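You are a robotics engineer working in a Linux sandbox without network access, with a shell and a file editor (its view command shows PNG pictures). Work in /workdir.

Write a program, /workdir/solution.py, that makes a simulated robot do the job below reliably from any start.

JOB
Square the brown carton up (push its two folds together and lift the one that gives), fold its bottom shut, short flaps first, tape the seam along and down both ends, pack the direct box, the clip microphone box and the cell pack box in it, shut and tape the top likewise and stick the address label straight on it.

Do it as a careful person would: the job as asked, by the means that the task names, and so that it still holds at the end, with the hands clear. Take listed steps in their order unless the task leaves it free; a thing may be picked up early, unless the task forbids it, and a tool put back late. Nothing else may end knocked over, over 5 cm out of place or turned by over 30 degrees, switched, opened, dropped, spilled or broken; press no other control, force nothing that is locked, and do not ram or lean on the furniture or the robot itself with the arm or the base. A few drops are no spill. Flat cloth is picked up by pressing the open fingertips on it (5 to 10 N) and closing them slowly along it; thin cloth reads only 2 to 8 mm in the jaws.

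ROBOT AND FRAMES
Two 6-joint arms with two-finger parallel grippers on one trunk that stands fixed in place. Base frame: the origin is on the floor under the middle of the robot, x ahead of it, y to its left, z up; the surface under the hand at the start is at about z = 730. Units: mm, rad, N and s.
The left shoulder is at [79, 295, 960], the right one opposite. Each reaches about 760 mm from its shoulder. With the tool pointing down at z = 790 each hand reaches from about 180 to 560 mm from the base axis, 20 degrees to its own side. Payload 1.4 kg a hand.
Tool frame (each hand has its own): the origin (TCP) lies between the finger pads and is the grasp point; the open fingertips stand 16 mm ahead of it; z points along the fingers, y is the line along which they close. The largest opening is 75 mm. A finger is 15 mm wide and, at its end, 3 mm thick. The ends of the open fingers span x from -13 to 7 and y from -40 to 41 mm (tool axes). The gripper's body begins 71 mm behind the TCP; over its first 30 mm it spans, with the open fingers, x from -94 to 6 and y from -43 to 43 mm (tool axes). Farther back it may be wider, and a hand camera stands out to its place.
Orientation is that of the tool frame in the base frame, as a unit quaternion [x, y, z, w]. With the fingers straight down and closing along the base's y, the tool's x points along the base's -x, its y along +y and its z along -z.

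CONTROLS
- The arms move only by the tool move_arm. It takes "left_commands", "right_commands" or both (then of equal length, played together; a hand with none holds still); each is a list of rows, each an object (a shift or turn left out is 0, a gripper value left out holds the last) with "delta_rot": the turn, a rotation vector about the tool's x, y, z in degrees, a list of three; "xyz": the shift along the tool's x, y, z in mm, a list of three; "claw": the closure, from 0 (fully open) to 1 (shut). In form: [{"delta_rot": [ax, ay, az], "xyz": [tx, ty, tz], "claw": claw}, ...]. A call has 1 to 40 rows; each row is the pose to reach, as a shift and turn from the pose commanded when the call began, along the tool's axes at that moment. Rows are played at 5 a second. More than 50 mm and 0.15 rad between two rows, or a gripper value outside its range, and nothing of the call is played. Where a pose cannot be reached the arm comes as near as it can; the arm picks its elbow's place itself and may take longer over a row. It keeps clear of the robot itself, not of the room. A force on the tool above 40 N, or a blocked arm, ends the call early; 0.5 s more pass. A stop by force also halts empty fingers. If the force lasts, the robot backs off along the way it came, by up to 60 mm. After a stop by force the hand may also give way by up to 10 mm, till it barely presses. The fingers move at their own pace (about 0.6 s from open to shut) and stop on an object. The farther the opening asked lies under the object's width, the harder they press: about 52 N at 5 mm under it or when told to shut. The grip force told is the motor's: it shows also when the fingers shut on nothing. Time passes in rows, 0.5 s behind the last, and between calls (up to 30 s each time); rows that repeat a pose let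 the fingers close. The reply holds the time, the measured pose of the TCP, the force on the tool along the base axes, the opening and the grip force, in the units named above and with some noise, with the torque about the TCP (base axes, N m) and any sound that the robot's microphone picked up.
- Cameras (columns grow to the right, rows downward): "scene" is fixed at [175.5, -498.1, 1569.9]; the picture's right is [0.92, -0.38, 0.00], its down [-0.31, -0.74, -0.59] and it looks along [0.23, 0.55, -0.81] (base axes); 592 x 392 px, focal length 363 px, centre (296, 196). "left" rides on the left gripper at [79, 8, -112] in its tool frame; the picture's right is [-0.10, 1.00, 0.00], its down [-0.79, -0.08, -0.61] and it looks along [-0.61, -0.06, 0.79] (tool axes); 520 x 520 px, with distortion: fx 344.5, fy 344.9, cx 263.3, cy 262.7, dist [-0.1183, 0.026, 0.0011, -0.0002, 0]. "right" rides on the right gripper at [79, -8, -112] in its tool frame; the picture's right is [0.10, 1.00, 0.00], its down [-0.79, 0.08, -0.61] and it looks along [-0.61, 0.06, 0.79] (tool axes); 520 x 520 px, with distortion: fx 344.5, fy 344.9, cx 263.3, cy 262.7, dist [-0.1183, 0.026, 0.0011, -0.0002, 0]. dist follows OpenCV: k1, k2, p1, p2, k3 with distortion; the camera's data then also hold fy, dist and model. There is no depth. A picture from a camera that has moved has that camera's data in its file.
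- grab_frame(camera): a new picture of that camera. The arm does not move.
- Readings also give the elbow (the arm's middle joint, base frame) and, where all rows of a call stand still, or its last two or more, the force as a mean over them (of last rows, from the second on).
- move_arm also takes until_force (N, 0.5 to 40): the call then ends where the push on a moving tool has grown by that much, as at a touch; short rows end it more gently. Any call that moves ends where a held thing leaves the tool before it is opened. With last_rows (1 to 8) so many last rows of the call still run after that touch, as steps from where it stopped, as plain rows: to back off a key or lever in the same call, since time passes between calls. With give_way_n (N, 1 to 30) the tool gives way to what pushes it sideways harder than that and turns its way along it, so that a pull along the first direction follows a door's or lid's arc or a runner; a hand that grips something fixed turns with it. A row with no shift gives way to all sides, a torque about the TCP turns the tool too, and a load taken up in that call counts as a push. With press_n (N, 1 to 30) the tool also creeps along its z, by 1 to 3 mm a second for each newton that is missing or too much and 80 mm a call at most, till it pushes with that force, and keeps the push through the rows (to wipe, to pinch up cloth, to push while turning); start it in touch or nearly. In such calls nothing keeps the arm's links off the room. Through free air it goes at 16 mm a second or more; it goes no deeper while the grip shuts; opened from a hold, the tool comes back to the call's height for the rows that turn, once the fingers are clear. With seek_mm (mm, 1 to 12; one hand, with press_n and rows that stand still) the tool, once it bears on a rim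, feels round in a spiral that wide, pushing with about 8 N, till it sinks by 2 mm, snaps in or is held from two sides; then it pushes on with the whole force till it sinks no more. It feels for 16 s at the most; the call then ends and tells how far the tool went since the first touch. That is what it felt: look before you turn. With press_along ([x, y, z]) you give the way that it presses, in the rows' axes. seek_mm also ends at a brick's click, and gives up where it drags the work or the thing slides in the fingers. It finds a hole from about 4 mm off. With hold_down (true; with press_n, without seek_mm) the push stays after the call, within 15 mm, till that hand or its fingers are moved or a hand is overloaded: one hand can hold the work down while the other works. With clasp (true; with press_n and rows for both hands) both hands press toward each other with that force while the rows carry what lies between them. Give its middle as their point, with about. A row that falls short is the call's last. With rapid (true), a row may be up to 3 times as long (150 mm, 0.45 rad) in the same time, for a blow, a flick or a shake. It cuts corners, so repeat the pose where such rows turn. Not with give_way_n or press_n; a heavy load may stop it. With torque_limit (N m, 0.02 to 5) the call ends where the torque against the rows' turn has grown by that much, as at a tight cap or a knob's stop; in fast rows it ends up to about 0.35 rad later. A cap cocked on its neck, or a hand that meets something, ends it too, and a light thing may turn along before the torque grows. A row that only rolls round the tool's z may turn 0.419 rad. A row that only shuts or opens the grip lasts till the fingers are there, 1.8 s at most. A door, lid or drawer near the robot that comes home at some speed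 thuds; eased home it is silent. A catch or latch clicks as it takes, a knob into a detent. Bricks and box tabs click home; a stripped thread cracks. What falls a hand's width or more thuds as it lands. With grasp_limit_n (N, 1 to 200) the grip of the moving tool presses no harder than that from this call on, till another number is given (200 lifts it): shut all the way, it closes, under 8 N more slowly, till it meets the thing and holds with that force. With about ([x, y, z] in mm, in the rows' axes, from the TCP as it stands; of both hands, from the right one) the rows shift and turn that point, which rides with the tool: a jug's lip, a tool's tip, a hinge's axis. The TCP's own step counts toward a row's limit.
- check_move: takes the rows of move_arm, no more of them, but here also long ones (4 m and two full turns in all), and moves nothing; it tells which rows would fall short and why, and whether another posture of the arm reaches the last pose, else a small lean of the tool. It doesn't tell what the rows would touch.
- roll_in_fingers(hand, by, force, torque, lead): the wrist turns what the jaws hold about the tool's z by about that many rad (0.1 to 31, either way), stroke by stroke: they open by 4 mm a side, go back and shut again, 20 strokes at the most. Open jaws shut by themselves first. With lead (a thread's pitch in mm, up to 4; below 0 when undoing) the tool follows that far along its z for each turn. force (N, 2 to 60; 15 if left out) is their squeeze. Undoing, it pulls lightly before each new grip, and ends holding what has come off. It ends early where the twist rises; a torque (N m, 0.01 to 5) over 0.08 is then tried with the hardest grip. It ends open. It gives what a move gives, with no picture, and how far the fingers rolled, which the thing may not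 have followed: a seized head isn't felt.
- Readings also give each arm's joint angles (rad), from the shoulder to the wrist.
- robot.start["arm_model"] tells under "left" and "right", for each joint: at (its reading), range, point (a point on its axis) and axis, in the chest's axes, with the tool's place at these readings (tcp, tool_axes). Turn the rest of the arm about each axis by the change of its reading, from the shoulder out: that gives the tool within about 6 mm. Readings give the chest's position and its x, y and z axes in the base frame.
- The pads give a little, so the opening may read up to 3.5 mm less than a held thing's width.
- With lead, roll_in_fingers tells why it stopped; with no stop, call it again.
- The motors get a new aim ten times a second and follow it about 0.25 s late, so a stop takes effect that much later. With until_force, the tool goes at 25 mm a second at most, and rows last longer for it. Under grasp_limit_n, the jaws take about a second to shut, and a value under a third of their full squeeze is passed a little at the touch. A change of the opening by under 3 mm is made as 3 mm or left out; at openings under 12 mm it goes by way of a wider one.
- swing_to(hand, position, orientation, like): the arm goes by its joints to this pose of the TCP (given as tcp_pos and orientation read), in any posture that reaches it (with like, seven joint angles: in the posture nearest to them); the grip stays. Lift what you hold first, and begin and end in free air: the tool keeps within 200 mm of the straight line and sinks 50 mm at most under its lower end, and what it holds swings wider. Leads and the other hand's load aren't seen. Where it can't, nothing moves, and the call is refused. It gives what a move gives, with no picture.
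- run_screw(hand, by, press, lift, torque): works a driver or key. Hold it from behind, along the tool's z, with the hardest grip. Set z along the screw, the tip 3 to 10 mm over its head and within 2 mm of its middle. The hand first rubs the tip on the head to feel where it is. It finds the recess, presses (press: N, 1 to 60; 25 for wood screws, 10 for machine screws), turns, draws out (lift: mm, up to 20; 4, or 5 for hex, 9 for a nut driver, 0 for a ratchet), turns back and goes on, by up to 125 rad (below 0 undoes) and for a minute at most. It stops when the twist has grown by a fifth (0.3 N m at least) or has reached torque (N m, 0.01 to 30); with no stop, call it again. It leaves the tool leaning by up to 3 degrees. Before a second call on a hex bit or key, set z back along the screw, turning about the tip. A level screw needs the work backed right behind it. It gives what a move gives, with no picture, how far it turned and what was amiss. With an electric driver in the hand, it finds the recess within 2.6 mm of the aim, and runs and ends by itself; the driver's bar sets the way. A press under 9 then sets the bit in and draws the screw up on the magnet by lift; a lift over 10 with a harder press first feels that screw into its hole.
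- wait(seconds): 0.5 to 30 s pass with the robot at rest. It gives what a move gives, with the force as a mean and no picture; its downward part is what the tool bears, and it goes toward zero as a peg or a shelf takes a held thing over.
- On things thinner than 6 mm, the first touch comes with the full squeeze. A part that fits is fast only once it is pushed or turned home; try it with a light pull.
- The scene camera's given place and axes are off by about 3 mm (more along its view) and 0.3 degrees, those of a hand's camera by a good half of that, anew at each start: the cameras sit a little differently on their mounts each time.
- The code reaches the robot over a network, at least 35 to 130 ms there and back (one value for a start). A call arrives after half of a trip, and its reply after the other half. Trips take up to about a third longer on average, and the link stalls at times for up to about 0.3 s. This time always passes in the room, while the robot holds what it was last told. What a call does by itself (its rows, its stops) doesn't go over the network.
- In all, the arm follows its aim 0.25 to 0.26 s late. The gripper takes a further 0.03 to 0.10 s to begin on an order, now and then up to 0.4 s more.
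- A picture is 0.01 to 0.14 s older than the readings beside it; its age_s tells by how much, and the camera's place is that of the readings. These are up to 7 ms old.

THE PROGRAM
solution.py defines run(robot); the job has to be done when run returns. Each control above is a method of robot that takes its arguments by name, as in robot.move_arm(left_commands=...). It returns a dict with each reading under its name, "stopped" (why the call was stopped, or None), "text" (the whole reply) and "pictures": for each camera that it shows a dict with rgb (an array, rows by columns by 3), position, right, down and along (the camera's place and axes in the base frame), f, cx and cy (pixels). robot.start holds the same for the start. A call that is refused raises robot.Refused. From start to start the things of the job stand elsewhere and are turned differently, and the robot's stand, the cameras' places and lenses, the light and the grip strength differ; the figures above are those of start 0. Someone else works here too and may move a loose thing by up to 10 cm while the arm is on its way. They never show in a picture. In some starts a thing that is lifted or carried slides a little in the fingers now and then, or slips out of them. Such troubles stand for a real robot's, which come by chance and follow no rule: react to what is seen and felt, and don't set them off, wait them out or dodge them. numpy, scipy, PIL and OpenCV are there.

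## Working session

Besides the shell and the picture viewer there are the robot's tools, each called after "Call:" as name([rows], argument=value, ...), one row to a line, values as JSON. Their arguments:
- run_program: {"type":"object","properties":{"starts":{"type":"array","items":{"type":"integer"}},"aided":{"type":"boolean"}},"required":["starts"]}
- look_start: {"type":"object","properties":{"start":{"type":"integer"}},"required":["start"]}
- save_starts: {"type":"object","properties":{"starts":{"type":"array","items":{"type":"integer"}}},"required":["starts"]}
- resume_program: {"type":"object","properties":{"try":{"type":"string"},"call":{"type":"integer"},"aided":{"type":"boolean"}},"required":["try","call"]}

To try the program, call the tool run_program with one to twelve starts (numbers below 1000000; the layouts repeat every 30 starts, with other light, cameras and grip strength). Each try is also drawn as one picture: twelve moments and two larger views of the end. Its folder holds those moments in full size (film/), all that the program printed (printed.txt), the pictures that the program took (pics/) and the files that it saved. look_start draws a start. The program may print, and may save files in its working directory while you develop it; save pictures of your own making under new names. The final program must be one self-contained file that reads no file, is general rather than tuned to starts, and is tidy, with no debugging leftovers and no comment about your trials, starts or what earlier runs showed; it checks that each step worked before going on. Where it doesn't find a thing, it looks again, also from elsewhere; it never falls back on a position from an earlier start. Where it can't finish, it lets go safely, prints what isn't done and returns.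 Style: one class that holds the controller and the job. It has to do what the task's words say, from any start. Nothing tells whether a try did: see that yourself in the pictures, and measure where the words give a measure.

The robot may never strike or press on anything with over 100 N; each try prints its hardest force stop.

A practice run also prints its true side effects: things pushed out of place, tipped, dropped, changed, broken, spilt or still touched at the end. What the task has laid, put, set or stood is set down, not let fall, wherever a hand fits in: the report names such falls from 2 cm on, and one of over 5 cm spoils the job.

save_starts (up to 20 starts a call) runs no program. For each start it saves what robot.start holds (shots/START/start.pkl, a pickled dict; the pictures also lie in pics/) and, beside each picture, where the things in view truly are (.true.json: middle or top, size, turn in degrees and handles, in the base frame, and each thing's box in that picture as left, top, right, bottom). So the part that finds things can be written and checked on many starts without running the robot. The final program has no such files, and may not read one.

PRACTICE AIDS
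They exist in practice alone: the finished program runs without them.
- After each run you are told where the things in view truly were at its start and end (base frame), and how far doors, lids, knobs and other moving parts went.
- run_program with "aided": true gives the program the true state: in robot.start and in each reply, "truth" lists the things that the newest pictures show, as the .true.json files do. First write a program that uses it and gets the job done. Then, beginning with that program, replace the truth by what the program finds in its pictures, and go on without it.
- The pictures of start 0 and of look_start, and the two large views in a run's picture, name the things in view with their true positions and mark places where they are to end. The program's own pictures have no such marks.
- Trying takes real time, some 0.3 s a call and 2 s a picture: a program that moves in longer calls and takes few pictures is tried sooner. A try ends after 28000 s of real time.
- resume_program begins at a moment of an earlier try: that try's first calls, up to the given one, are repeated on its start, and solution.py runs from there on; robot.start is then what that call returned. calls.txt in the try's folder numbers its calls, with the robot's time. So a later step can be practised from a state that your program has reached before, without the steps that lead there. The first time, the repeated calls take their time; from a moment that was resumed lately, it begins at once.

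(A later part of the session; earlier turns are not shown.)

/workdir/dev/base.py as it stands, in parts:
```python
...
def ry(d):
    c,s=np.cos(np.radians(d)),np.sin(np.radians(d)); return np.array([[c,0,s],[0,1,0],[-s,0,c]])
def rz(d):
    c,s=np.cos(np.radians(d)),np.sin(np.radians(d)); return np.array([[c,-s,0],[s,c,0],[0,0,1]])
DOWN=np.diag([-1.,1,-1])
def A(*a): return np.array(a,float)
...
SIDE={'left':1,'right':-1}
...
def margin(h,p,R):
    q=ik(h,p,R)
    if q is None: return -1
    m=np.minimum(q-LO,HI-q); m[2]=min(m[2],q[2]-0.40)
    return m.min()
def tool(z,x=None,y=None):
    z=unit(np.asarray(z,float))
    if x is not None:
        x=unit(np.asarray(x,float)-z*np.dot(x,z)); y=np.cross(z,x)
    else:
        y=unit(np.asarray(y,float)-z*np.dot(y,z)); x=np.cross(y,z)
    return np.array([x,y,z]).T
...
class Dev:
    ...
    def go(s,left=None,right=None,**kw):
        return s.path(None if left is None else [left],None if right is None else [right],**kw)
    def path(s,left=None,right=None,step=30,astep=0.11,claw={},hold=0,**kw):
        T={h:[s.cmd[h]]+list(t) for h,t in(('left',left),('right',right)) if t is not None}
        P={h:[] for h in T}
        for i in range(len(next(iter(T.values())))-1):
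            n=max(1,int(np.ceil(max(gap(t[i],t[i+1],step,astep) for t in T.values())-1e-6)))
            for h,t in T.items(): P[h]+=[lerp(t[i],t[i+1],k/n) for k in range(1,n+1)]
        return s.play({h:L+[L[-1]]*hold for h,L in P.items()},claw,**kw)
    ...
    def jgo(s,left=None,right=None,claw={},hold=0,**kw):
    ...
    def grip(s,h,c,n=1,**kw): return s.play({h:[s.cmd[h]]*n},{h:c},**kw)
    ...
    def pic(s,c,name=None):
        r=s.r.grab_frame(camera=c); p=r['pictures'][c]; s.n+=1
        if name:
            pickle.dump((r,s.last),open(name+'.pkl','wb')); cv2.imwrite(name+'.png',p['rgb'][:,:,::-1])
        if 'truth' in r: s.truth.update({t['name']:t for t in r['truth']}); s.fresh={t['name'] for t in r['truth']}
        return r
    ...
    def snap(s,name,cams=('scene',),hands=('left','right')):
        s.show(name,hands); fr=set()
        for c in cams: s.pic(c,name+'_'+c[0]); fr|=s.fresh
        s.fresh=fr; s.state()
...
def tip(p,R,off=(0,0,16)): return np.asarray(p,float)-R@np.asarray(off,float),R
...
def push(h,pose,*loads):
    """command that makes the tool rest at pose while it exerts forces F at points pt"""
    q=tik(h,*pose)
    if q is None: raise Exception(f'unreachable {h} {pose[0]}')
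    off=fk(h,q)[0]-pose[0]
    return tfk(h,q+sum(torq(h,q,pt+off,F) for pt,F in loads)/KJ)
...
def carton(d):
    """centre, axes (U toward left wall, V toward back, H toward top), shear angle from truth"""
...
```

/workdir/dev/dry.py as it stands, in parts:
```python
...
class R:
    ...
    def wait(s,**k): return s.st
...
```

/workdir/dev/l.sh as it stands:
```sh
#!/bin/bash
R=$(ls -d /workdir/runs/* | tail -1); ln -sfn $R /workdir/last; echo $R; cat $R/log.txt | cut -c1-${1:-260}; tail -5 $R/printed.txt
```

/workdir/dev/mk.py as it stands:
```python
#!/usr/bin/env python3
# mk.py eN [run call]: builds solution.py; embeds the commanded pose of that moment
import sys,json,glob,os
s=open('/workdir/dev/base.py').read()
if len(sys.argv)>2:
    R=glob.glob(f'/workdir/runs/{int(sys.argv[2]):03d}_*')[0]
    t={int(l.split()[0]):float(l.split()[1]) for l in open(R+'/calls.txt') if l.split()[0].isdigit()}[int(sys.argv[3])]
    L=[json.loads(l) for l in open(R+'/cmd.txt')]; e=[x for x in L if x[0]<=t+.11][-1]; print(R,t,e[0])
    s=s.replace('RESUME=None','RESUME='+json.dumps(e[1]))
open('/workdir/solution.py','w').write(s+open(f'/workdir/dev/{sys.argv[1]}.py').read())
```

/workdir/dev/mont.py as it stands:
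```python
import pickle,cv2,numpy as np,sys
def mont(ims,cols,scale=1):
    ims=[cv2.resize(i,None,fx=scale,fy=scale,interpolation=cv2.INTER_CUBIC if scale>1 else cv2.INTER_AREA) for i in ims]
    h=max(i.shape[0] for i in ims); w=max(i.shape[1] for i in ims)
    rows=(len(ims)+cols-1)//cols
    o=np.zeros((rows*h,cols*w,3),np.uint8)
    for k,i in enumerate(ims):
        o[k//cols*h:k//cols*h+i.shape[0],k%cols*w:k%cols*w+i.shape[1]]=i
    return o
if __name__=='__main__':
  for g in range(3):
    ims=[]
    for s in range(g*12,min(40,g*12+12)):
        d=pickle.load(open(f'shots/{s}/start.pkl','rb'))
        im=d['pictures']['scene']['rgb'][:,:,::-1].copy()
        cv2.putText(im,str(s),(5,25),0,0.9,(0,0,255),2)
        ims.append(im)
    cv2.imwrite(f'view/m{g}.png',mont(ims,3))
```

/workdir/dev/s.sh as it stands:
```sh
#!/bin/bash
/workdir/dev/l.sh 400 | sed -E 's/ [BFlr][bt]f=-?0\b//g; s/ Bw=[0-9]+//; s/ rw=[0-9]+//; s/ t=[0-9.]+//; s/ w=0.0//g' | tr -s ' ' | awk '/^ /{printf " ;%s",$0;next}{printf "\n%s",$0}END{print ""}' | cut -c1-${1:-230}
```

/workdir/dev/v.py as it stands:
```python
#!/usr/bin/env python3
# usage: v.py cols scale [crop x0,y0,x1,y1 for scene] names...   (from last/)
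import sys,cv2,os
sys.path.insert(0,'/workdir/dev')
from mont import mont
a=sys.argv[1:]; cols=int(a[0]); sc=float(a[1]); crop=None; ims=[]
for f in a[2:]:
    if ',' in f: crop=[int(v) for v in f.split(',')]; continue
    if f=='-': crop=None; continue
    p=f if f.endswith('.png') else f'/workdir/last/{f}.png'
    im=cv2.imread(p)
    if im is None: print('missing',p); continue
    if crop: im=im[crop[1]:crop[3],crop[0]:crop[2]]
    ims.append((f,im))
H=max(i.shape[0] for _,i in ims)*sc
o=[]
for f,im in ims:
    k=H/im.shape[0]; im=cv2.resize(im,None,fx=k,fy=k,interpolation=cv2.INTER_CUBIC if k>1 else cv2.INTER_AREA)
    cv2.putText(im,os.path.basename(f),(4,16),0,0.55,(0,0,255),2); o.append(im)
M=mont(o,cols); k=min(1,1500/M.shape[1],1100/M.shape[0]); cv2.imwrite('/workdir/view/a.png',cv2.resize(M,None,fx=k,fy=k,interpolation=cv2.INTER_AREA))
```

Call:
resume_program(try="034_start16", call=55, aided=true)

```text
start 16: the program ran to its end; ended at 122 s after 23 calls; force stops 0; side effects: none; picture: runs/040_start16/film.png
truly, at the start (base frame, mm): brown carton middle [438.0, -86.0, 732.0], turned -90.0 degrees; direct box middle [439.0, 210.0, 748.0], turned 133.0 degrees; brown carton inside top [393.0, -86.0, 803.0], turned -90.0 degrees; clip microphone box middle [405.0, 83.0, 746.0], turned -1.0 degrees; cell pack box middle [526.0, 56.0, 745.0], turned -176.0 degrees; address label middle [621.0, 104.0, 805.0], turned -90.0 degrees; brown carton front bottom flap middle [352.0, -86.0, 732.0], turned to 0.0 degrees (shut 90.0, open 0.0); brown carton left bottom flap middle [356.0, -56.0, 738.0], turned to 0.0 degrees (shut 90.0, open 0.0); brown carton back bottom flap middle [352.0, -226.0, 741.0], turned to 0.0 degrees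 (shut 90.0, open 0.0); brown carton left wall middle [438.0, -56.0, 738.0], turned to 2.0 degrees (shut 90.0, open 0.0); brown carton back wall middle [438.0, -226.0, 741.0], turned to 178.0 degrees (shut 90.0, open 0.0); brown carton left top flap middle [520.0, -56.0, 738.0], turned to 0.0 degrees (shut 90.0, open 0.0); brown carton front top flap middle [524.0, -86.0, 732.0], turned to 0.0 degrees (shut 90.0, open 0.0); brown carton back top flap middle [524.0, -226.0, 741.0], turned to 0.0 degrees (shut 90.0, open 0.0); blue tape gun middle [462.0, -472.0, 759.0], turned 10.0 degrees; label feeder middle [659.0, 104.0, 767.0], turned -90.0 degrees
truly, at the end (base frame, mm): brown carton middle [362.0, -159.0, 851.0], turned -94.0 degrees; direct box middle [476.0, 301.0, 748.0], turned 141.0 degrees; brown carton inside top [434.0, -164.0, 896.0], turned -94.0 degrees; clip microphone box middle [429.0, 279.0, 746.0], turned -39.0 degrees; cell pack box middle [551.0, 170.0, 745.0], turned 134.0 degrees; address label middle [621.0, 104.0, 805.0], turned -90.0 degrees; brown carton right bottom flap middle [427.0, -271.0, 934.0], turned to -0.6 degrees (shut 90.0, open 0.0); brown carton right wall middle [427.0, -271.0, 851.0], turned to 85.5 degrees (shut 90.0, open 0.0); brown carton front bottom flap middle [363.0, -160.0, 938.0], turned to 1.1 degrees (shut 90.0, open 0.0); brown carton back bottom flap middle [504.0, -179.0, 938.0], turned to 0.5 degrees (shut 90.0, open 0.0); brown carton right top flap middle [427.0, -271.0, 769.0], turned to -0.0 degrees (shut 90.0, open 0.0); brown carton back wall middle [504.0, -179.0, 851.0], turned to 94.5 degrees (shut 90.0, open 0.0); brown carton front top flap middle [363.0, -160.0, 765.0], turned to 0.9 degrees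 (shut 90.0, open 0.0); brown carton left bottom flap middle [440.0, -68.0, 934.0], turned to 0.0 degrees (shut 90.0, open 0.0); blue tape gun middle [462.0, -472.0, 759.0], turned 10.0 degrees; brown carton left wall middle [440.0, -68.0, 851.0], turned to 85.5 degrees (shut 90.0, open 0.0)
truly, parts that move: brown carton front bottom flap turns from 90 (shut) to 0 (open) degrees: 0 at the start, 0 to 1.1 on the way, 1.1 at the end; brown carton left bottom flap turns from 90 (shut) to 0 (open) degrees: 0 at the start, 0 to 0 on the way, 0 at the end; brown carton back bottom flap turns from 90 (shut) to 0 (open) degrees: 0 at the start, -0.9 to 1.7 on the way, 0.5 at the end; brown carton left wall turns from 90 (shut) to 0 (open) degrees: 2 at the start, 2 to 89.1 on the way, 85.5 at the end; brown carton back wall turns from 90 (shut) to 0 (open) degrees: 178 at the start, 90.9 to 178 on the way, 94.5 at the end; brown carton left top flap turns from 90 (shut) to 0 (open) degrees: 0 at the start, 0 to 0 on the way, 0 at the end; brown carton front top flap turns from 90 (shut) to 0 (open) degrees: 0 at the start, 0 to 0.9 on the way, 0.9 at the end; brown carton back top flap turns from 90 (shut) to 0 (open) degrees: 0 at the start, 0 to 0.9 on the way, 0.9 at the end
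```

```bash
cd /workdir && dev/s.sh 330; dev/v.py 3 0.75 a_r c_r 170,20,500,330 b_s d_s f_s g_s 2>/dev/null
```

```text
/workdir/runs/040_start16
a n=4 | r p=[329 -85 874] e=[-1 -0 0] er=0.2 F=[-0 0 3] w=45.4 ; Bbf=1 Fbf=1 lw=89 C[439 -87 804.] U[0.01 1 0 ] H[ 1 -0.01 0 ]
b n=7 | r p=[450 -84 991] e=[-0 0 0] er=0.2 F=[-2 -1 -2] w=45.4 ; Fbf=1 lw=88 C[497 -88 855.] U[ 0.04 1 -0 ] H[ 0.86 -0.04 -0.51]
c n=11 | r p=[441 -84 974] e=[-0 0 -1] er=0.4 F=[-0 -0 -0] w=2.9 ; Fbf=1 Ftf=1 lw=86 C[491 -88 857.] U[ 0.03 1 -0.02] H[ 0.85 -0.03 -0.52]
d n=14 | r p=[ 459 -99 1011] e=[-1 -1 -1] er=0.5 F=[-2 -2 -4] w=2.9 ; Fbf=1 lw=86 C[ 454 -102 884.] U[ 0.02 1 -0.03] H[ 0.56 -0.04 -0.83]
e n=16 | r p=[ 526 -100 975] e=[14 5 4] er=4.1 F=[-5 -3 -1] w=3.1 ; Bbf=1 Btf=1 Fbf=1 lw=86 C[ 445 -107 854.] U[ 0 1 -0.03] H[-0 -0.03 -1 ]
f n=18 | r p=[ 513 -106 960] e=[ 1 0 -1] er=0.4 F=[3 2 1] w=2.9 ; Bbf=1 Btf=1 Fbf=1 lw=86 C[ 439 -109 854.] U[ 0.01 1 -0.03] H[ 0 -0.03 -1 ]
g n=22 | r p=[ 330 -339 989] e=[ 0 1 -1] er=0.2 F=[2 1 1] w=30.0 ; Fbf=1 Ftf=1 lw=86 rbf=-1 C[ 433 -169 851.] U[ 0.06 1 -0 ] H[-0 -0 -1.]
```

View /workdir/view/a.png

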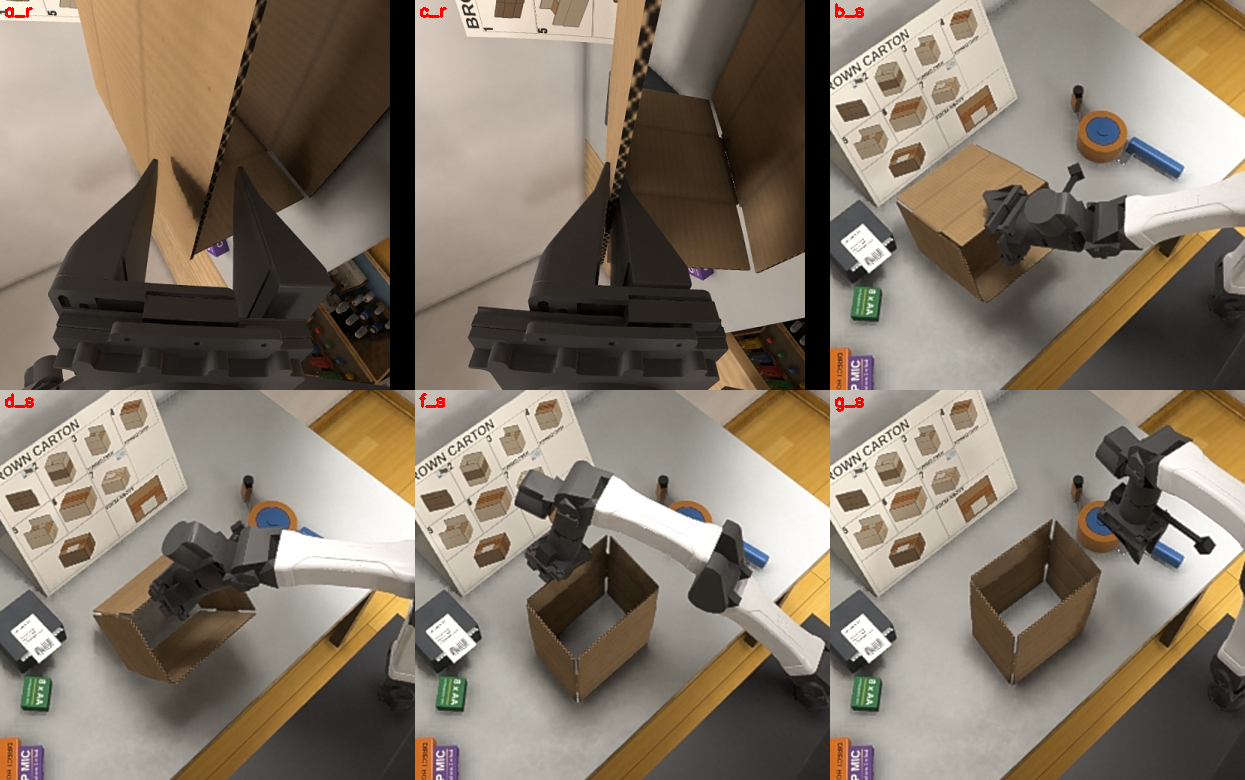

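```bash
cd /workdir
cat >> dev/base.py <<'E'
def fork(edge,pitch,gam,depth,low=0):
    B=ry(90-pitch); R=tool(B@rz(gam)@A(1,0,0),y=B@A(0,0,-1))
    return edge+R@A(0,-low,depth-16),R
def stand(d):
    """centre and yaw frame (x across, y along the seam) of the standing carton"""
    d.pic('scene'); c,Q,a=carton(d); U=Q[:,0]*np.sign(Q[1,0]); return c,rz(np.degrees(np.arctan2(-U[0],U[1])))
def side(h,lean):
    s=SIDE[h]; l=np.radians(lean); return tool(A(0,-s*np.sin(l),-np.cos(l)),x=A(0,s*np.cos(l),-np.sin(l)))
E
cat > dev/e19.py <<'E'
def run(robot):
    d=Dev(robot)
    d.grip('right',.6,3); p,R=d.cmd['right']; d.go(right=(p+A(0,0,45),ry(-20)@R)); d.jgo(right=(A(430,-290,1010),side('right',50)),claw={'right':1})
    c,Y=stand(d); d.snap('s',hands=['right'])
    def S(h,a,F=0,r=56,out=0):
        s=SIDE[h]; t=np.radians(a); al=A(0,-s*np.sin(t),np.cos(t)); n=A(0,s*np.cos(t),np.sin(t))
        p=c+Y@(A(0,s*102,47)+al*r+n*(2+out)); R=Y@side(h,np.interp(a,(0,90,135),(52,45,36)))
        return push(h,tip(p,R,(np.interp(a,(35,60),(-9,6)),0,16)),(p,-Y@n*F))
    d.jgo(left=S('left',0,0,110,60),claw={'left':1}); d.go(**{h:S(h,0,0,56,25) for h in SIDE}); d.go(**{h:S(h,0,0,56,2) for h in SIDE},step=8,hold=1); d.snap('a')
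    a=0
    for top in(45,90,120,135):
        d.path(**{h:[S(h,b,min(5,1+b/4)) for b in np.linspace(a,top,7)[1:]] for h in SIDE},step=10,hold=2); d.snap(f'f{top}'); a=top
        if top>=120:
            a=65; d.path(**{h:[S(h,b,0) for b in np.linspace(top,a,7)[1:]] for h in SIDE},step=10,hold=2); d.snap(f'g{top}')
    d.go(**{h:(d.cmd[h][0]+A(0,SIDE[h]*60,60),d.cmd[h][1]) for h in SIDE}); d.snap('h')
E
grep -n "move_arm" runs/040_start16/calls.txt | tail -6; dev/mk.py e19 40 17; dev/dry.py runs/040_start16/f_s.pkl
```

```text
69:69 111.6 s move_arm
71:71 114.0 s move_arm
73:73 115.5 s move_arm
75:75 116.9 s move_arm
76:76 118.2 s move_arm
77:77 121.6 s move_arm
  ]
c n=11 t=115.5 | r p=[ 442 -105 1026] e=[-0 -0 -0] er=0.0 F=[3 2 1] w=2.9
    Bbf=1 Btf=1 Bw=94 Fbf=1 lbf=0 ltf=0 lw=86 rbf=-0 rtf=-0 rw=86 C[ 439 -109  854.] U[ 0.01  1   -0.03] H[ 0   -0.03 -1  ]
d n=14 t=115.5 | r p=[ 460 -105 1063] e=[-0 -0  0] er=0.0 F=[3 2 1] w=2.9
    Bbf=1 Btf=1 Bw=94 Fbf=1 lbf=0 ltf=0 lw=86 rbf=-0 rtf=-0 rw=86 C[ 439 -109  854.] U[ 0.01  1   -0.03] H[ 0   -0.03 -1  ]

[(237, "d.path(right=L[4:],hold=1); d.snap('e',hands=['right'])"), (105, 'return s.play({h:L+[L[-1]]*hold for h,L in P.items()},claw,**kw)')]
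DRY FAIL Exception('unreachable right [ 503.72 -105.9  1030.46] None')Traceback (most recent call last):
  File "/workdir/dev/mk.py", line 8, in <module>
    L=[json.loads(l) for l in open(R+'/cmd.txt')]; e=[x for x in L if x[0]<=t+.11][-1]; print(R,t,e[0])
                                                     ~~~~~~~~~~~~~~~~~~~~~~~~~~~~~^^^^
IndexError: list index out of range
```

```bash
cd /workdir; ls dev/e19.py; grep -c "def fork" dev/base.py; sed -n 68,78p runs/040_start16/calls.txt; dev/mk.py e19 40 73; dev/dry.py runs/040_start16/f_s.pkl
```

```text
dev/e19.py
1
68 109.4 s grab_frame
69 111.6 s move_arm
70 111.7 s grab_frame
71 114.0 s move_arm
72 114.1 s grab_frame
73 115.5 s move_arm
74 115.5 s grab_frame
75 116.9 s move_arm
76 118.2 s move_arm
77 121.6 s move_arm
78 121.6 s grab_frame
/workdir/runs/040_start16 115.5 115.5

[(227, "d.grip('right',.6,3); p,R=d.cmd['right']; d.go(right=(p+A(0,0,45),ry(-20)@R)); d.jgo(right=(A(430,-290,1010),s"), (110, "if tmargin(h,*t)<0: raise Exception(f'unreachable {h} {t[0]} {tik(h,*t)}')")]
DRY FAIL Exception('unreachable right [ 430. -290. 1010.] [-0.26  0.43  1.28  1.63  0.71 -1.94]')
```

```bash
cd /workdir && cat > dev/k5.py <<'E'
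import sys; sys.path.insert(0,'/workdir/dev')
from base import *
for c in(A(440,-110,851),A(400,-110,851),A(440,0,851),A(480,-110,851)):
  for h in SIDE:
    s=SIDE[h]; o=f'{c[:2]} {h[0]}'
    for pit in(0,10,20,30):
        m=[]
        for a,out in((0,30),(0,0),(45,0),(90,0),(135,0)):
            t=np.radians(a); al=A(0,-s*np.sin(t),np.cos(t)); n=A(0,s*np.cos(t),np.sin(t))
            p=c+A(0,s*102,47)+al*56+n*(2+out); R=ry(-pit)@side(h,np.interp(a,(0,90,135),(52,45,36)))
            m.append(margin(h,*tip(p,R)))
        o+=f' p{pit}:{np.array(m)}'
    print(o)
E
python3 dev/k5.py
```

```text
[ 440. -110.] l p0:[0.72 0.75 0.85 0.91 0.83] p10:[0.8  0.84 0.95 1.02 1.08] p20:[0.87 0.92 1.04 1.13 1.18] p30:[0.94 1.   1.11 1.13 1.13]
[ 440. -110.] r p0:[0.08 0.19 0.4  0.59 0.67] p10:[0.21 0.35 0.57 0.66 0.68] p20:[0.19 0.34 0.57 0.67 0.68] p30:[0.18 0.34 0.57 0.66 0.68]
[ 400. -110.] l p0:[0.74 0.78 0.88 0.95 0.95] p10:[0.82 0.87 0.98 1.06 1.17] p20:[0.91 0.96 1.09 1.15 1.16] p30:[0.85 0.9  1.   1.01 1.01]
[ 400. -110.] r p0:[0.12 0.24 0.46 0.66 0.69] p10:[0.18 0.33 0.58 0.69 0.71] p20:[0.15 0.32 0.58 0.69 0.71] p30:[0.13 0.32 0.58 0.65 0.57]
[440.   0.] l p0:[0.49 0.59 0.71 0.82 0.82] p10:[0.66 0.69 0.81 0.9  0.99] p20:[0.69 0.74 0.87 0.97 0.98] p30:[0.69 0.78 0.91 0.89 0.85]
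[440.   0.] r p0:[0.49 0.59 0.71 0.82 0.82] p10:[0.66 0.69 0.81 0.9  0.99] p20:[0.69 0.74 0.87 0.97 0.98] p30:[0.69 0.78 0.91 0.89 0.85]
[ 480. -110.] l p0:[0.68 0.72 0.69 0.67 0.62] p10:[0.77 0.81 0.92 0.94 0.92] p20:[0.84 0.89 1.01 1.09 1.13] p30:[0.91 0.96 1.07 1.09 1.09]
[ 480. -110.] r p0:[-0.01  0.11  0.31  0.5   0.58] p10:[0.24 0.36 0.56 0.65 0.66] p20:[0.23 0.36 0.56 0.65 0.66] p30:[0.22 0.36 0.56 0.64 0.66]
```

```bash
cd /workdir && python3 - <<'E'
s=open('dev/base.py').read()
s=s.replace("l=np.radians(lean); return tool(A(0,-s*np.sin(l)","l=np.radians(lean); return ry(-pit)@tool(A(0,-s*np.sin(l)").replace("def side(h,lean):","def side(h,lean,pit=10):")
open('dev/base.py','w').write(s)
s=open('dev/e19.py').read()
s=s.replace("d.jgo(right=(A(430,-290,1010),side('right',50)),claw={'right':1})","d.go(right=(A(470,-270,1010),ry(-25)@R)); d.jgo(right=(A(440,-255,985),side('right',50)),claw={'right':1})")
open('dev/e19.py','w').write(s)
E
dev/mk.py e19 40 73; dev/dry.py runs/040_start16/f_s.pkl
```

```text
/workdir/runs/040_start16 115.5 115.5
dry ok
```

Call:
resume_program(try="040_start16", call=73, aided=true)

```text
start 16: the program ran to its end; ended at 147 s after 24 calls; force stops 0; side effects: none; picture: runs/041_start16/film.png
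truly, at the start (base frame, mm): brown carton middle [438.0, -86.0, 732.0], turned -90.0 degrees; direct box middle [439.0, 210.0, 748.0], turned 133.0 degrees; brown carton inside top [393.0, -86.0, 803.0], turned -90.0 degrees; clip microphone box middle [405.0, 83.0, 746.0], turned -1.0 degrees; cell pack box middle [526.0, 56.0, 745.0], turned -176.0 degrees; address label middle [621.0, 104.0, 805.0], turned -90.0 degrees; brown carton front bottom flap middle [352.0, -86.0, 732.0], turned to 0.0 degrees (shut 90.0, open 0.0); brown carton left bottom flap middle [356.0, -56.0, 738.0], turned to 0.0 degrees (shut 90.0, open 0.0); brown carton back bottom flap middle [352.0, -226.0, 741.0], turned to 0.0 degrees (shut 90.0, open 0.0); brown carton left wall middle [438.0, -56.0, 738.0], turned to 2.0 degrees (shut 90.0, open 0.0); brown carton back wall middle [438.0, -226.0, 741.0], turned to 178.0 degrees (shut 90.0, open 0.0); brown carton left top flap middle [520.0, -56.0, 738.0], turned to 0.0 degrees (shut 90.0, open 0.0); brown carton front top flap middle [524.0, -86.0, 732.0], turned to 0.0 degrees (shut 90.0, open 0.0); brown carton back top flap middle [524.0, -226.0, 741.0], turned to 0.0 degrees (shut 90.0, open 0.0); blue tape gun middle [462.0, -472.0, 759.0], turned 10.0 degrees; label feeder middle [659.0, 104.0, 767.0], turned -90.0 degrees
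truly, at the end (base frame, mm): brown carton middle [367.0, -106.0, 851.0], turned -91.0 degrees; direct box middle [476.0, 301.0, 748.0], turned 141.0 degrees; brown carton inside top [439.0, -107.0, 896.0], turned -91.0 degrees; clip microphone box middle [429.0, 279.0, 746.0], turned -39.0 degrees; cell pack box middle [551.0, 170.0, 745.0], turned 134.0 degrees; address label middle [621.0, 104.0, 805.0], turned -90.0 degrees; brown carton right bottom flap middle [439.0, -178.0, 908.0], turned to 74.8 degrees (shut 90.0, open 0.0); brown carton left bottom flap middle [438.0, -43.0, 906.0], turned to 76.9 degrees (shut 90.0, open 0.0); brown carton left wall middle [440.0, -9.0, 851.0], turned to 87.3 degrees (shut 90.0, open 0.0); brown carton front bottom flap middle [366.0, -106.0, 938.0], turned to -1.5 degrees (shut 90.0, open 0.0); brown carton right wall middle [437.0, -212.0, 851.0], turned to 87.3 degrees (shut 90.0, open 0.0); brown carton back bottom flap middle [511.0, -115.0, 938.0], turned to -1.5 degrees (shut 90.0, open 0.0); brown carton back wall middle [510.0, -115.0, 851.0], turned to 92.7 degrees (shut 90.0, open 0.0); brown carton left top flap middle [440.0, -9.0, 769.0], turned to 0.0 degrees (shut 90.0, open 0.0); brown carton front top flap middle [368.0, -106.0, 765.0], turned to 1.3 degrees (shut 90.0, open 0.0); brown carton back top flap middle [510.0, -115.0, 765.0], turned to 0.7 degrees (shut 90.0, open 0.0)
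truly, parts that move: brown carton front bottom flap turns from 90 (shut) to 0 (open) degrees: 0 at the start, -1.5 to 1.1 on the way, -1.5 at the end; brown carton left bottom flap turns from 90 (shut) to 0 (open) degrees: 0 at the start, 0 to 144.7 on the way, 76.9 at the end; brown carton back bottom flap turns from 90 (shut) to 0 (open) degrees: 0 at the start, -1.5 to 1.7 on the way, -1.5 at the end; brown carton left wall turns from 90 (shut) to 0 (open) degrees: 2 at the start, 2 to 135 on the way, 87.3 at the end; brown carton back wall turns from 90 (shut) to 0 (open) degrees: 178 at the start, 45 to 178 on the way, 92.7 at the end; brown carton left top flap turns from 90 (shut) to 0 (open) degrees: 0 at the start, 0 to 0 on the way, 0 at the end; brown carton front top flap turns from 90 (shut) to 0 (open) degrees: 0 at the start, 0 to 1.4 on the way, 1.3 at the end; brown carton back top flap turns from 90 (shut) to 0 (open) degrees: 0 at the start, 0 to 0.9 on the way, 0.7 at the end
```

```bash
cd /workdir && dev/s.sh 330; dev/v.py 3 1.2 170,20,500,330 a_s f45_s f90_s f120_s f135_s h_s 2>/dev/null
```

```text
/workdir/runs/041_start16
s n=5 | r p=[ 440 -255 984] e=[-0 -0 -1] er=0.3 F=[ 3 -1 1] w=0.1 ; Btf=1 Fbf=1 Ftf=1 lw=86 C[ 439 -111 851.] U[ 0.01 1 -0 ] H[ 0 -0 -1.]
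a n=9 | l p=[439 14 957] e=[-1 1 0] er=0.5 F=[-1 0 -1] | r p=[ 438 -235 957] e=[-0 0 0] er=0.3 F=[ 1 -1 0] w=0.1 ; Btf=1 Fbf=1 lw=86 C[ 439 -111 851.] U[ 0.01 1 -0 ] H[ 0 -0 -1.]
f45 n=11 | l p=[437 -28 943] e=[ 4 7 -1] er=2.4 F=[-1 6 1] | r p=[ 436 -192 943] e=[ 4 -6 -2] er=1.8 F=[ 2 -6 3] w=0.1 ; Ftf=1 lbf=41 lw=86 rbf=43 C[ 439 -111 851.] U[ 0.01 1 -0 ] H[-0 -0 -1.]
f90 n=13 | l p=[433 -52 910] e=[ 5 -4 7] er=2.4 F=[-0 0 4] | r p=[ 433 -168 912] e=[5 2 5] er=1.5 F=[-0 -0 4] w=0.1 ; Bbf=-2 Btf=1 Fbf=-2 Ftf=1 lbf=94 lw=87 rbf=92 C[ 438 -110 851.] U[0.02 1 0 ] H[ 0 0 -1.]
f120 n=15 | l p=[431 -46 881] e=[ 3 -9 7] er=2.9 F=[-1 -0 2] | r p=[ 432 -173 884] e=[3 7 5] er=2.4 F=[1 1 3] w=0.1 ; Bbf=-2 Btf=1 Fbf=-2 Ftf=1 lbf=128 lw=87 rbf=124 C[ 438 -110 851.] U[0.02 1 0 ] H[ 0 0 -1.]
g120 n=17 | l p=[437 -51 937] e=[-0 1 -2] er=0.5 F=[ 1 -1 -1] | r p=[ 437 -170 939] e=[ 1 1 -0] er=0.4 F=[-1 0 -1] w=0.1 ; Bbf=-2 Btf=1 Fbf=-2 Ftf=1 lbf=67 lw=87 rbf=65 C[ 438 -110 851.] U[ 0.02 1 -0 ] H[-0 -0 -1.]
f135 n=19 | l p=[432 -36 870] e=[ 4 -9 6] er=2.9 F=[-1 -1 2] | r p=[ 431 -183 873] e=[2 7 4] er=2.1 F=[-0 1 3] w=0.1 ; Bbf=-2 Btf=1 Fbf=-2 Ftf=1 lbf=145 lw=87 rbf=141 C[ 438 -110 851.] U[0.02 1 0 ] H[ 0 0 -1.]
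g135 n=21 | l p=[437 -51 938] e=[-0 1 -1] er=0.2 F=[ 2 -2 -0] | r p=[ 437 -170 939] e=[ 1 0 -0] er=0.4 F=[-0 0 -1] w=0.1 ; Bbf=-2 Btf=1 Fbf=-2 Ftf=1 lbf=77 lw=87 rbf=75 C[ 438 -110 851.] U[0.02 1 0 ] H[ 0 0 -1.]
h n=23 | l p=[437 10 998] e=[-0 2 -1] er=0.3 F=[ 2 -1 0] | r p=[ 436 -231 998] e=[-0 -0 -0] er=0.2 F=[ 0 -0 0] w=0.1 ; Bbf=-2 Btf=1 Fbf=-2 Ftf=1 lbf=77 lw=87 rbf=75 C[ 438 -110 851.] U[0.02 1 0 ] H[ 0 0 -1.]
```

View /workdir/view/a.png

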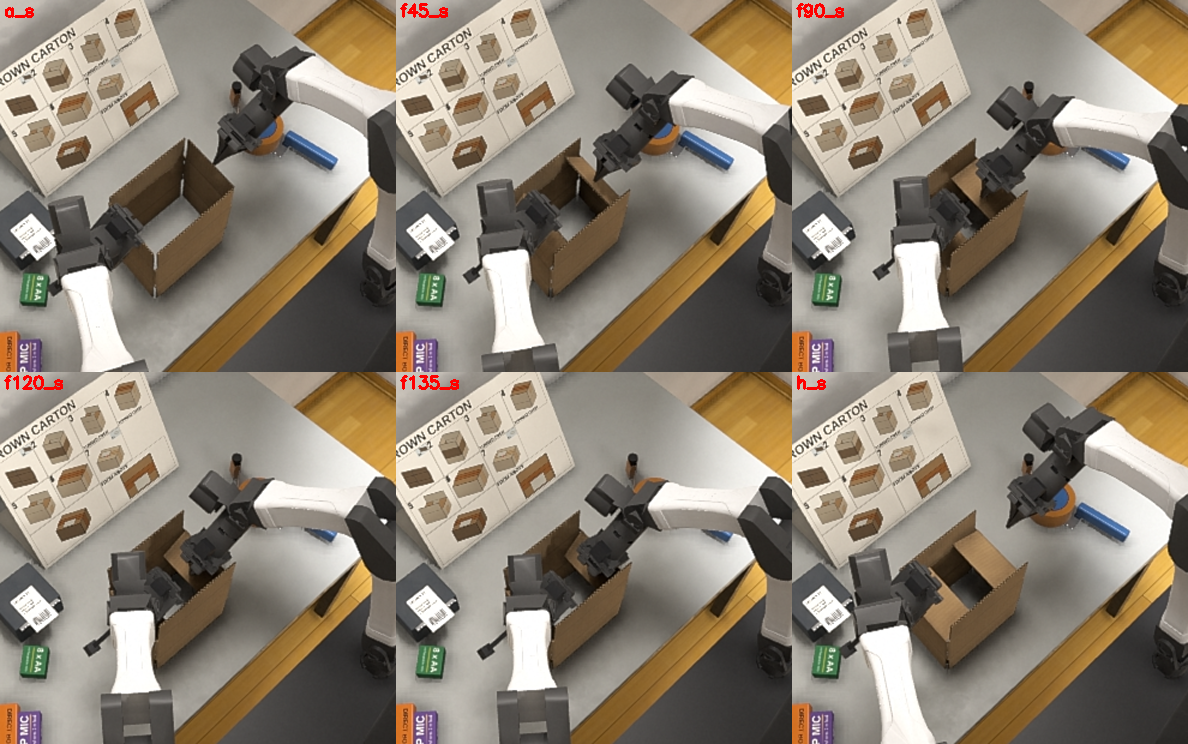

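```bash
cd /workdir
cat > dev/e20.py <<'E'
def run(robot):
    d=Dev(robot); c,Y=stand(d)
    def Lg(h,a,F=0,r=56,out=0,up=0):
        s=SIDE[h]; t=np.radians(a); al=A(-s*np.sin(t),0,np.cos(t)); n=A(s*np.cos(t),0,np.sin(t))
        p=c+Y@(A(s*72,s*4,51+up)+al*r+n*(2+out+5*np.cos(t))); R=Y@side(h,52,-10 if h=='left' else 10)
        return push(h,tip(p,R,(6*np.sin(t),0,16)),(p,-Y@n*F))
    d.go(**{h:(d.cmd[h][0]+Y@A(SIDE[h]*100,0,0),Lg(h,0)[1]) for h in SIDE}); d.go(**{h:Lg(h,0,0,56,18) for h in SIDE}); d.go(**{h:Lg(h,0,0,56,2) for h in SIDE},step=8,hold=1); d.snap('a')
    a=0
    for top in(30,60,80,90,100):
        d.path(**{h:[Lg(h,b,min(6,1+b/4)) for b in np.linspace(a,top,4)[1:]] for h in SIDE},step=10,hold=2); d.snap(f'f{top}'); a=top
    d.path(**{h:[Lg(h,b,0) for b in np.linspace(a,35,7)[1:]] for h in SIDE},step=10,hold=2); d.snap('g')
    d.go(**{h:(d.cmd[h][0]+A(0,SIDE[h]*80,40),d.cmd[h][1]) for h in SIDE}); d.snap('h')
E
tail -2 runs/041_start16/calls.txt; dev/mk.py e20 41 $(tail -1 runs/041_start16/calls.txt | cut -d' ' -f1); dev/dry.py runs/041_start16/h_s.pkl
```

```text
96 147.1 s move_arm
97 147.2 s grab_frame
/workdir/runs/041_start16 147.2 147.1

[(231, 'd.go(**{h:(d.cmd[h][0]+Y@A(SIDE[h]*100,0,0),Lg(h,0)[1]) for h in SIDE}); d.go(**{h:Lg(h,0,0,56,18) for h in SI'), (230, 'return push(h,tip(p,R,(6*np.sin(t),0,16)),(p,-Y@n*F))')]
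DRY FAIL Exception('unreachable left [519.45 -94.81 967.95]')
```

```bash
cd /workdir && sed -i "s/-10 if h=='left' else 10/8/" dev/e20.py && dev/mk.py e20 41 97; dev/dry.py runs/041_start16/h_s.pkl
```

```text
/workdir/runs/041_start16 147.2 147.1
dry ok
```

Call:
resume_program(try="041_start16", call=97, aided=true)

```text
start 16: the program ran to its end; ended at 169 s after 19 calls; force stops 2, the hardest at 44 N; side effects: none; picture: runs/042_start16/film.png
truly, at the start (base frame, mm): brown carton middle [438.0, -86.0, 732.0], turned -90.0 degrees; direct box middle [439.0, 210.0, 748.0], turned 133.0 degrees; brown carton inside top [393.0, -86.0, 803.0], turned -90.0 degrees; clip microphone box middle [405.0, 83.0, 746.0], turned -1.0 degrees; cell pack box middle [526.0, 56.0, 745.0], turned -176.0 degrees; address label middle [621.0, 104.0, 805.0], turned -90.0 degrees; brown carton front bottom flap middle [352.0, -86.0, 732.0], turned to 0.0 degrees (shut 90.0, open 0.0); brown carton left bottom flap middle [356.0, -56.0, 738.0], turned to 0.0 degrees (shut 90.0, open 0.0); brown carton back bottom flap middle [352.0, -226.0, 741.0], turned to 0.0 degrees (shut 90.0, open 0.0); brown carton left wall middle [438.0, -56.0, 738.0], turned to 2.0 degrees (shut 90.0, open 0.0); brown carton back wall middle [438.0, -226.0, 741.0], turned to 178.0 degrees (shut 90.0, open 0.0); brown carton left top flap middle [520.0, -56.0, 738.0], turned to 0.0 degrees (shut 90.0, open 0.0); brown carton front top flap middle [524.0, -86.0, 732.0], turned to 0.0 degrees (shut 90.0, open 0.0); brown carton back top flap middle [524.0, -226.0, 741.0], turned to 0.0 degrees (shut 90.0, open 0.0); blue tape gun middle [462.0, -472.0, 759.0], turned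 10.0 degrees; label feeder middle [659.0, 104.0, 767.0], turned -90.0 degrees
truly, at the end (base frame, mm): brown carton middle [427.0, -106.0, 851.0], turned -68.0 degrees; direct box middle [476.0, 301.0, 748.0], turned 141.0 degrees; brown carton inside top [493.0, -79.0, 896.0], turned -68.0 degrees; clip microphone box middle [429.0, 279.0, 746.0], turned -39.0 degrees; cell pack box middle [551.0, 170.0, 745.0], turned 134.0 degrees; address label middle [621.0, 104.0, 805.0], turned -90.0 degrees; brown carton left bottom flap middle [467.0, -21.0, 906.0], turned to 76.8 degrees (shut 90.0, open 0.0); brown carton back bottom flap middle [562.0, -58.0, 938.0], turned to -0.9 degrees (shut 90.0, open 0.0); brown carton front bottom flap middle [426.0, -106.0, 937.0], turned to -1.3 degrees (shut 90.0, open 0.0); brown carton left wall middle [456.0, 12.0, 851.0], turned to 87.0 degrees (shut 90.0, open 0.0); brown carton right bottom flap middle [521.0, -144.0, 907.0], turned to 74.6 degrees (shut 90.0, open 0.0); brown carton back wall middle [562.0, -58.0, 851.0], turned to 93.0 degrees (shut 90.0, open 0.0); brown carton right wall middle [533.0, -176.0, 851.0], turned to 87.0 degrees (shut 90.0, open 0.0); brown carton left top flap middle [456.0, 12.0, 769.0], turned to 0.0 degrees (shut 90.0, open 0.0); brown carton front top flap middle [422.0, -108.0, 765.0], turned to -8.7 degrees (shut 90.0, open 0.0); brown carton right top flap middle [533.0, -177.0, 769.0], turned to -0.3 degrees (shut 90.0, open 0.0)
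truly, parts that move: brown carton front bottom flap turns from 90 (shut) to 0 (open) degrees: 0 at the start, -1.8 to 13.5 on the way, -1.3 at the end; brown carton left bottom flap turns from 90 (shut) to 0 (open) degrees: 0 at the start, 0 to 144.7 on the way, 76.8 at the end; brown carton back bottom flap turns from 90 (shut) to 0 (open) degrees: 0 at the start, -1.5 to 12.6 on the way, -0.9 at the end; brown carton left wall turns from 90 (shut) to 0 (open) degrees: 2 at the start, 2 to 89.8 on the way, 87 at the end; brown carton back wall turns from 90 (shut) to 0 (open) degrees: 178 at the start, 90.2 to 178 on the way, 93 at the end; brown carton left top flap turns from 90 (shut) to 0 (open) degrees: 0 at the start, 0 to 0 on the way, 0 at the end; brown carton front top flap turns from 90 (shut) to 0 (open) degrees: 0 at the start, -22.5 to 1.4 on the way, -8.7 at the end; brown carton back top flap turns from 90 (shut) to 0 (open) degrees: 0 at the start, 0 to 6.5 on the way, 3.4 at the end
```

```bash
cd /workdir && dev/s.sh 330; dev/v.py 3 1.2 170,20,500,330 a_s f30_s f60_s f90_s g_s h_s 2>/dev/null
```

```text
/workdir/runs/042_start16
a n=4 | l p=[522 -95 969] e=[3 0 1] er=0.6 F=[ 5 -3 3] | r p=[ 355 -125 967] e=[-1 0 -1] er=0.4 F=[-2 1 -0] w=0.1 ; Btf=1 Fbf=-2 Ftf=1 lbf=77 lw=87 rbf=75 C[ 438 -110 851.] U[0.02 1 0 ] H[ 0 0 -1.]
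f30 n=6 | l p=[502 -93 967] e=[41 -2 15] er=11.5 F=[12 0 4] | r p=[ 375 -127 964] e=[-29 3 -1] er=8.1 F=[-12 -5 9] ; Bbf=12 Btf=1 Fbf=13 Ftf=1 lbf=77 lw=90 rbf=76 C[ 438 -110 851.] U[0.01 1 0 ] H[ 0 0 -1.]
f60 n=8 | l p=[506 -95 966] e=[64 -8 37] er=18.8 F=[14 3 9] | r p=[ 380 -120 955] e=[-36 11 14] er=11.5 F=[-16 -9 26] ; Bbf=13 Btf=6 Fbf=14 Ftf=-5 lbf=77 lw=90 rbf=76 C[ 445 -109 851.] U[0.01 1 0 ] H[-0 0 -1.]
STOP stopped in row 4 (right hand): the force on the tool passed its limit at 44 N (the reading
f80 n=10 | l p=[530 -98 980] e=[0 0 0] er=0.0 F=[0 2 3] | r p=[ 381 -110 960] e=[0 0 0] er=0.0 F=[-5 -3 11] ; Bbf=4 Btf=4 Fbf=5 Ftf=-3 lbf=77 lw=88 rbf=75 C[ 463 -106 851.] U[0 1 0.] H[ 0 0 -1.]
STOP stopped in row 11 (right hand): the force on the tool passed its limit at 43 N (the readin
f90 n=12 | l p=[ 523 -100 982] e=[0 0 0] er=0.0 F=[ 0 -1 1] | r p=[ 388 -109 953] e=[0 0 0] er=0.0 F=[-1 -1 2] w=0.1 ; Btf=4 Fbf=1 Ftf=-2 lbf=77 lw=87 rbf=75 C[ 480 -101 851.] U[-0.04 1 0 ] H[ 0 0 -1.]
f100 n=14 | l p=[463 -91 909] e=[15 -6 18] er=4.7 F=[ 7 3 10] | r p=[ 418 -123 913] e=[11 7 17] er=5.9 F=[-10 -3 24] ; Btf=5 Fbf=-2 Ftf=-22 lbf=77 lw=87 rbf=75 C[502 -93 849.] U[-0.2 0.98 0 ] H[ 0.03 0.01 -1 ]
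g n=16 | l p=[473 -95 959] e=[-9 1 -5] er=2.6 F=[-3 2 -1] | r p=[ 396 -127 959] e=[ 4 -3 -5] er=2.1 F=[2 0 0] w=0.1 ; Bbf=-1 Fbf=-1 Ftf=-9 lbf=77 lw=87 rbf=75 C[494 -82 851.] U[-0.38 0.93 0 ] H[-0 -0 -1.]
h n=18 | l p=[476 -16 998] e=[-6 0 -6] er=2.7 F=[ 0 0 -0] | r p=[ 395 -207 1000] e=[ 4 -3 -4] er=2.5 F=[-2 1 -2] w=0.1 ; Bbf=-1 Fbf=-1 Ftf=-9 lbf=77 lw=87 rbf=75 C[494 -82 851.] U[-0.38 0.93 0 ] H[-0 -0 -1.]
```

View /workdir/view/a.png

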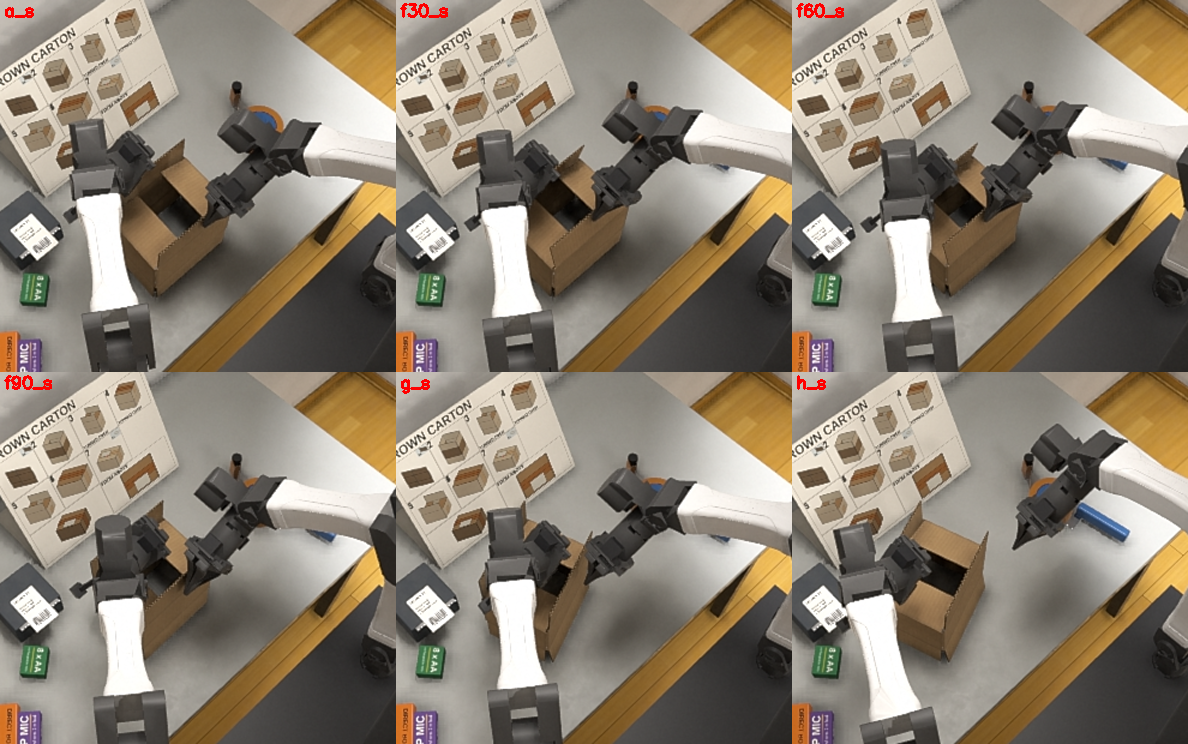

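```bash
cd /workdir
cat > dev/e21.py <<'E'
def run(robot):
    d=Dev(robot); c,Y=stand(d)
    def S(h,a,F=0,r=56,out=0):
        s=SIDE[h]; t=np.radians(a); al=A(0,-s*np.sin(t),np.cos(t)); n=A(0,s*np.cos(t),np.sin(t))
        p=c+Y@(A(0,s*102,47)+al*r+n*(2+out)); R=Y@side(h,np.interp(a,(0,90,135,160),(52,45,36,25)))
        return push(h,tip(p,R,(np.interp(a,(35,60),(-9,6)),0,16)),(p,-Y@n*F))
    d.go(**{h:S(h,60) for h in SIDE})
    for k,(top,w) in enumerate(((133,0),(133,25),(133,0),(150,0))):
        d.path(**{h:[S(h,b,4) for b in np.linspace(70,top,7)] for h in SIDE},step=10,hold=2)
        if w: d.wait(w)
        d.snap(f'f{k}',hands=())
        d.path(**{h:[S(h,b,0) for b in np.linspace(top,60,7)[1:]] for h in SIDE},step=30,hold=0); d.snap(f'g{k}',hands=())
        d.wait(10); d.snap(f'h{k}',hands=())
E
dev/mk.py e21 41 97; dev/dry.py runs/041_start16/h_s.pkl
```

```text
/workdir/runs/041_start16 147.2 147.1
dry ok
```

Call:
resume_program(try="041_start16", call=97, aided=true)

```text
start 16: the program ran to its end; ended at 240 s after 27 calls; force stops 0; side effects: none; picture: runs/043_start16/film.png
truly, at the start (base frame, mm): brown carton middle [438.0, -86.0, 732.0], turned -90.0 degrees; direct box middle [439.0, 210.0, 748.0], turned 133.0 degrees; brown carton inside top [393.0, -86.0, 803.0], turned -90.0 degrees; clip microphone box middle [405.0, 83.0, 746.0], turned -1.0 degrees; cell pack box middle [526.0, 56.0, 745.0], turned -176.0 degrees; address label middle [621.0, 104.0, 805.0], turned -90.0 degrees; brown carton front bottom flap middle [352.0, -86.0, 732.0], turned to 0.0 degrees (shut 90.0, open 0.0); brown carton left bottom flap middle [356.0, -56.0, 738.0], turned to 0.0 degrees (shut 90.0, open 0.0); brown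 carton back bottom flap middle [352.0, -226.0, 741.0], turned to 0.0 degrees (shut 90.0, open 0.0); brown carton left wall middle [438.0, -56.0, 738.0], turned to 2.0 degrees (shut 90.0, open 0.0); brown carton back wall middle [438.0, -226.0, 741.0], turned to 178.0 degrees (shut 90.0, open 0.0); brown carton left top flap middle [520.0, -56.0, 738.0], turned to 0.0 degrees (shut 90.0, open 0.0); brown carton front top flap middle [524.0, -86.0, 732.0], turned to 0.0 degrees (shut 90.0, open 0.0); brown carton back top flap middle [524.0, -226.0, 741.0], turned to 0.0 degrees (shut 90.0, open 0.0); blue tape gun middle [462.0, -472.0, 759.0], turned 10.0 degrees; label feeder middle [659.0, 104.0, 767.0], turned -90.0 degrees
truly, at the end (base frame, mm): brown carton middle [368.0, -106.0, 851.0], turned -91.0 degrees; direct box middle [476.0, 301.0, 748.0], turned 141.0 degrees; brown carton inside top [440.0, -107.0, 896.0], turned -91.0 degrees; clip microphone box middle [429.0, 279.0, 746.0], turned -39.0 degrees; cell pack box middle [551.0, 170.0, 745.0], turned 134.0 degrees; address label middle [621.0, 104.0, 805.0], turned -90.0 degrees; brown carton right bottom flap middle [440.0, -177.0, 901.0], turned to 84.8 degrees (shut 90.0, open 0.0); brown carton left bottom flap middle [439.0, -44.0, 900.0], turned to 86.4 degrees (shut 90.0, open 0.0); brown carton front bottom flap middle [367.0, -106.0, 938.0], turned to -1.5 degrees (shut 90.0, open 0.0); brown carton back bottom flap middle [512.0, -115.0, 938.0], turned to -1.5 degrees (shut 90.0, open 0.0); brown carton right wall middle [438.0, -212.0, 851.0], turned to 87.3 degrees (shut 90.0, open 0.0); brown carton left wall middle [441.0, -8.0, 851.0], turned to 87.3 degrees (shut 90.0, open 0.0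); brown carton back wall middle [512.0, -115.0, 851.0], turned to 92.7 degrees (shut 90.0, open 0.0); brown carton left top flap middle [441.0, -8.0, 769.0], turned to 0.0 degrees (shut 90.0, open 0.0); brown carton front top flap middle [368.0, -106.0, 765.0], turned to 0.4 degrees (shut 90.0, open 0.0); brown carton back top flap middle [511.0, -114.0, 765.0], turned to 1.6 degrees (shut 90.0, open 0.0)
truly, parts that move: brown carton front bottom flap turns from 90 (shut) to 0 (open) degrees: 0 at the start, -1.5 to 0 on the way, -1.5 at the end; brown carton left bottom flap turns from 90 (shut) to 0 (open) degrees: 0 at the start, 0 to 150.1 on the way, 86.4 at the end; brown carton back bottom flap turns from 90 (shut) to 0 (open) degrees: 0 at the start, -1.5 to 0 on the way, -1.5 at the end; brown carton left wall turns from 90 (shut) to 0 (open) degrees: 2 at the start, 2 to 87.3 on the way, 87.3 at the end; brown carton back wall turns from 90 (shut) to 0 (open) degrees: 178 at the start, 92.7 to 178 on the way, 92.7 at the end; brown carton left top flap turns from 90 (shut) to 0 (open) degrees: 0 at the start, 0 to 0 on the way, 0 at the end; brown carton front top flap turns from 90 (shut) to 0 (open) degrees: 0 at the start, 0 to 1.3 on the way, 0.4 at the end; brown carton back top flap turns from 90 (shut) to 0 (open) degrees: 0 at the start, 0 to 1.6 on the way, 1.6 at the end
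```

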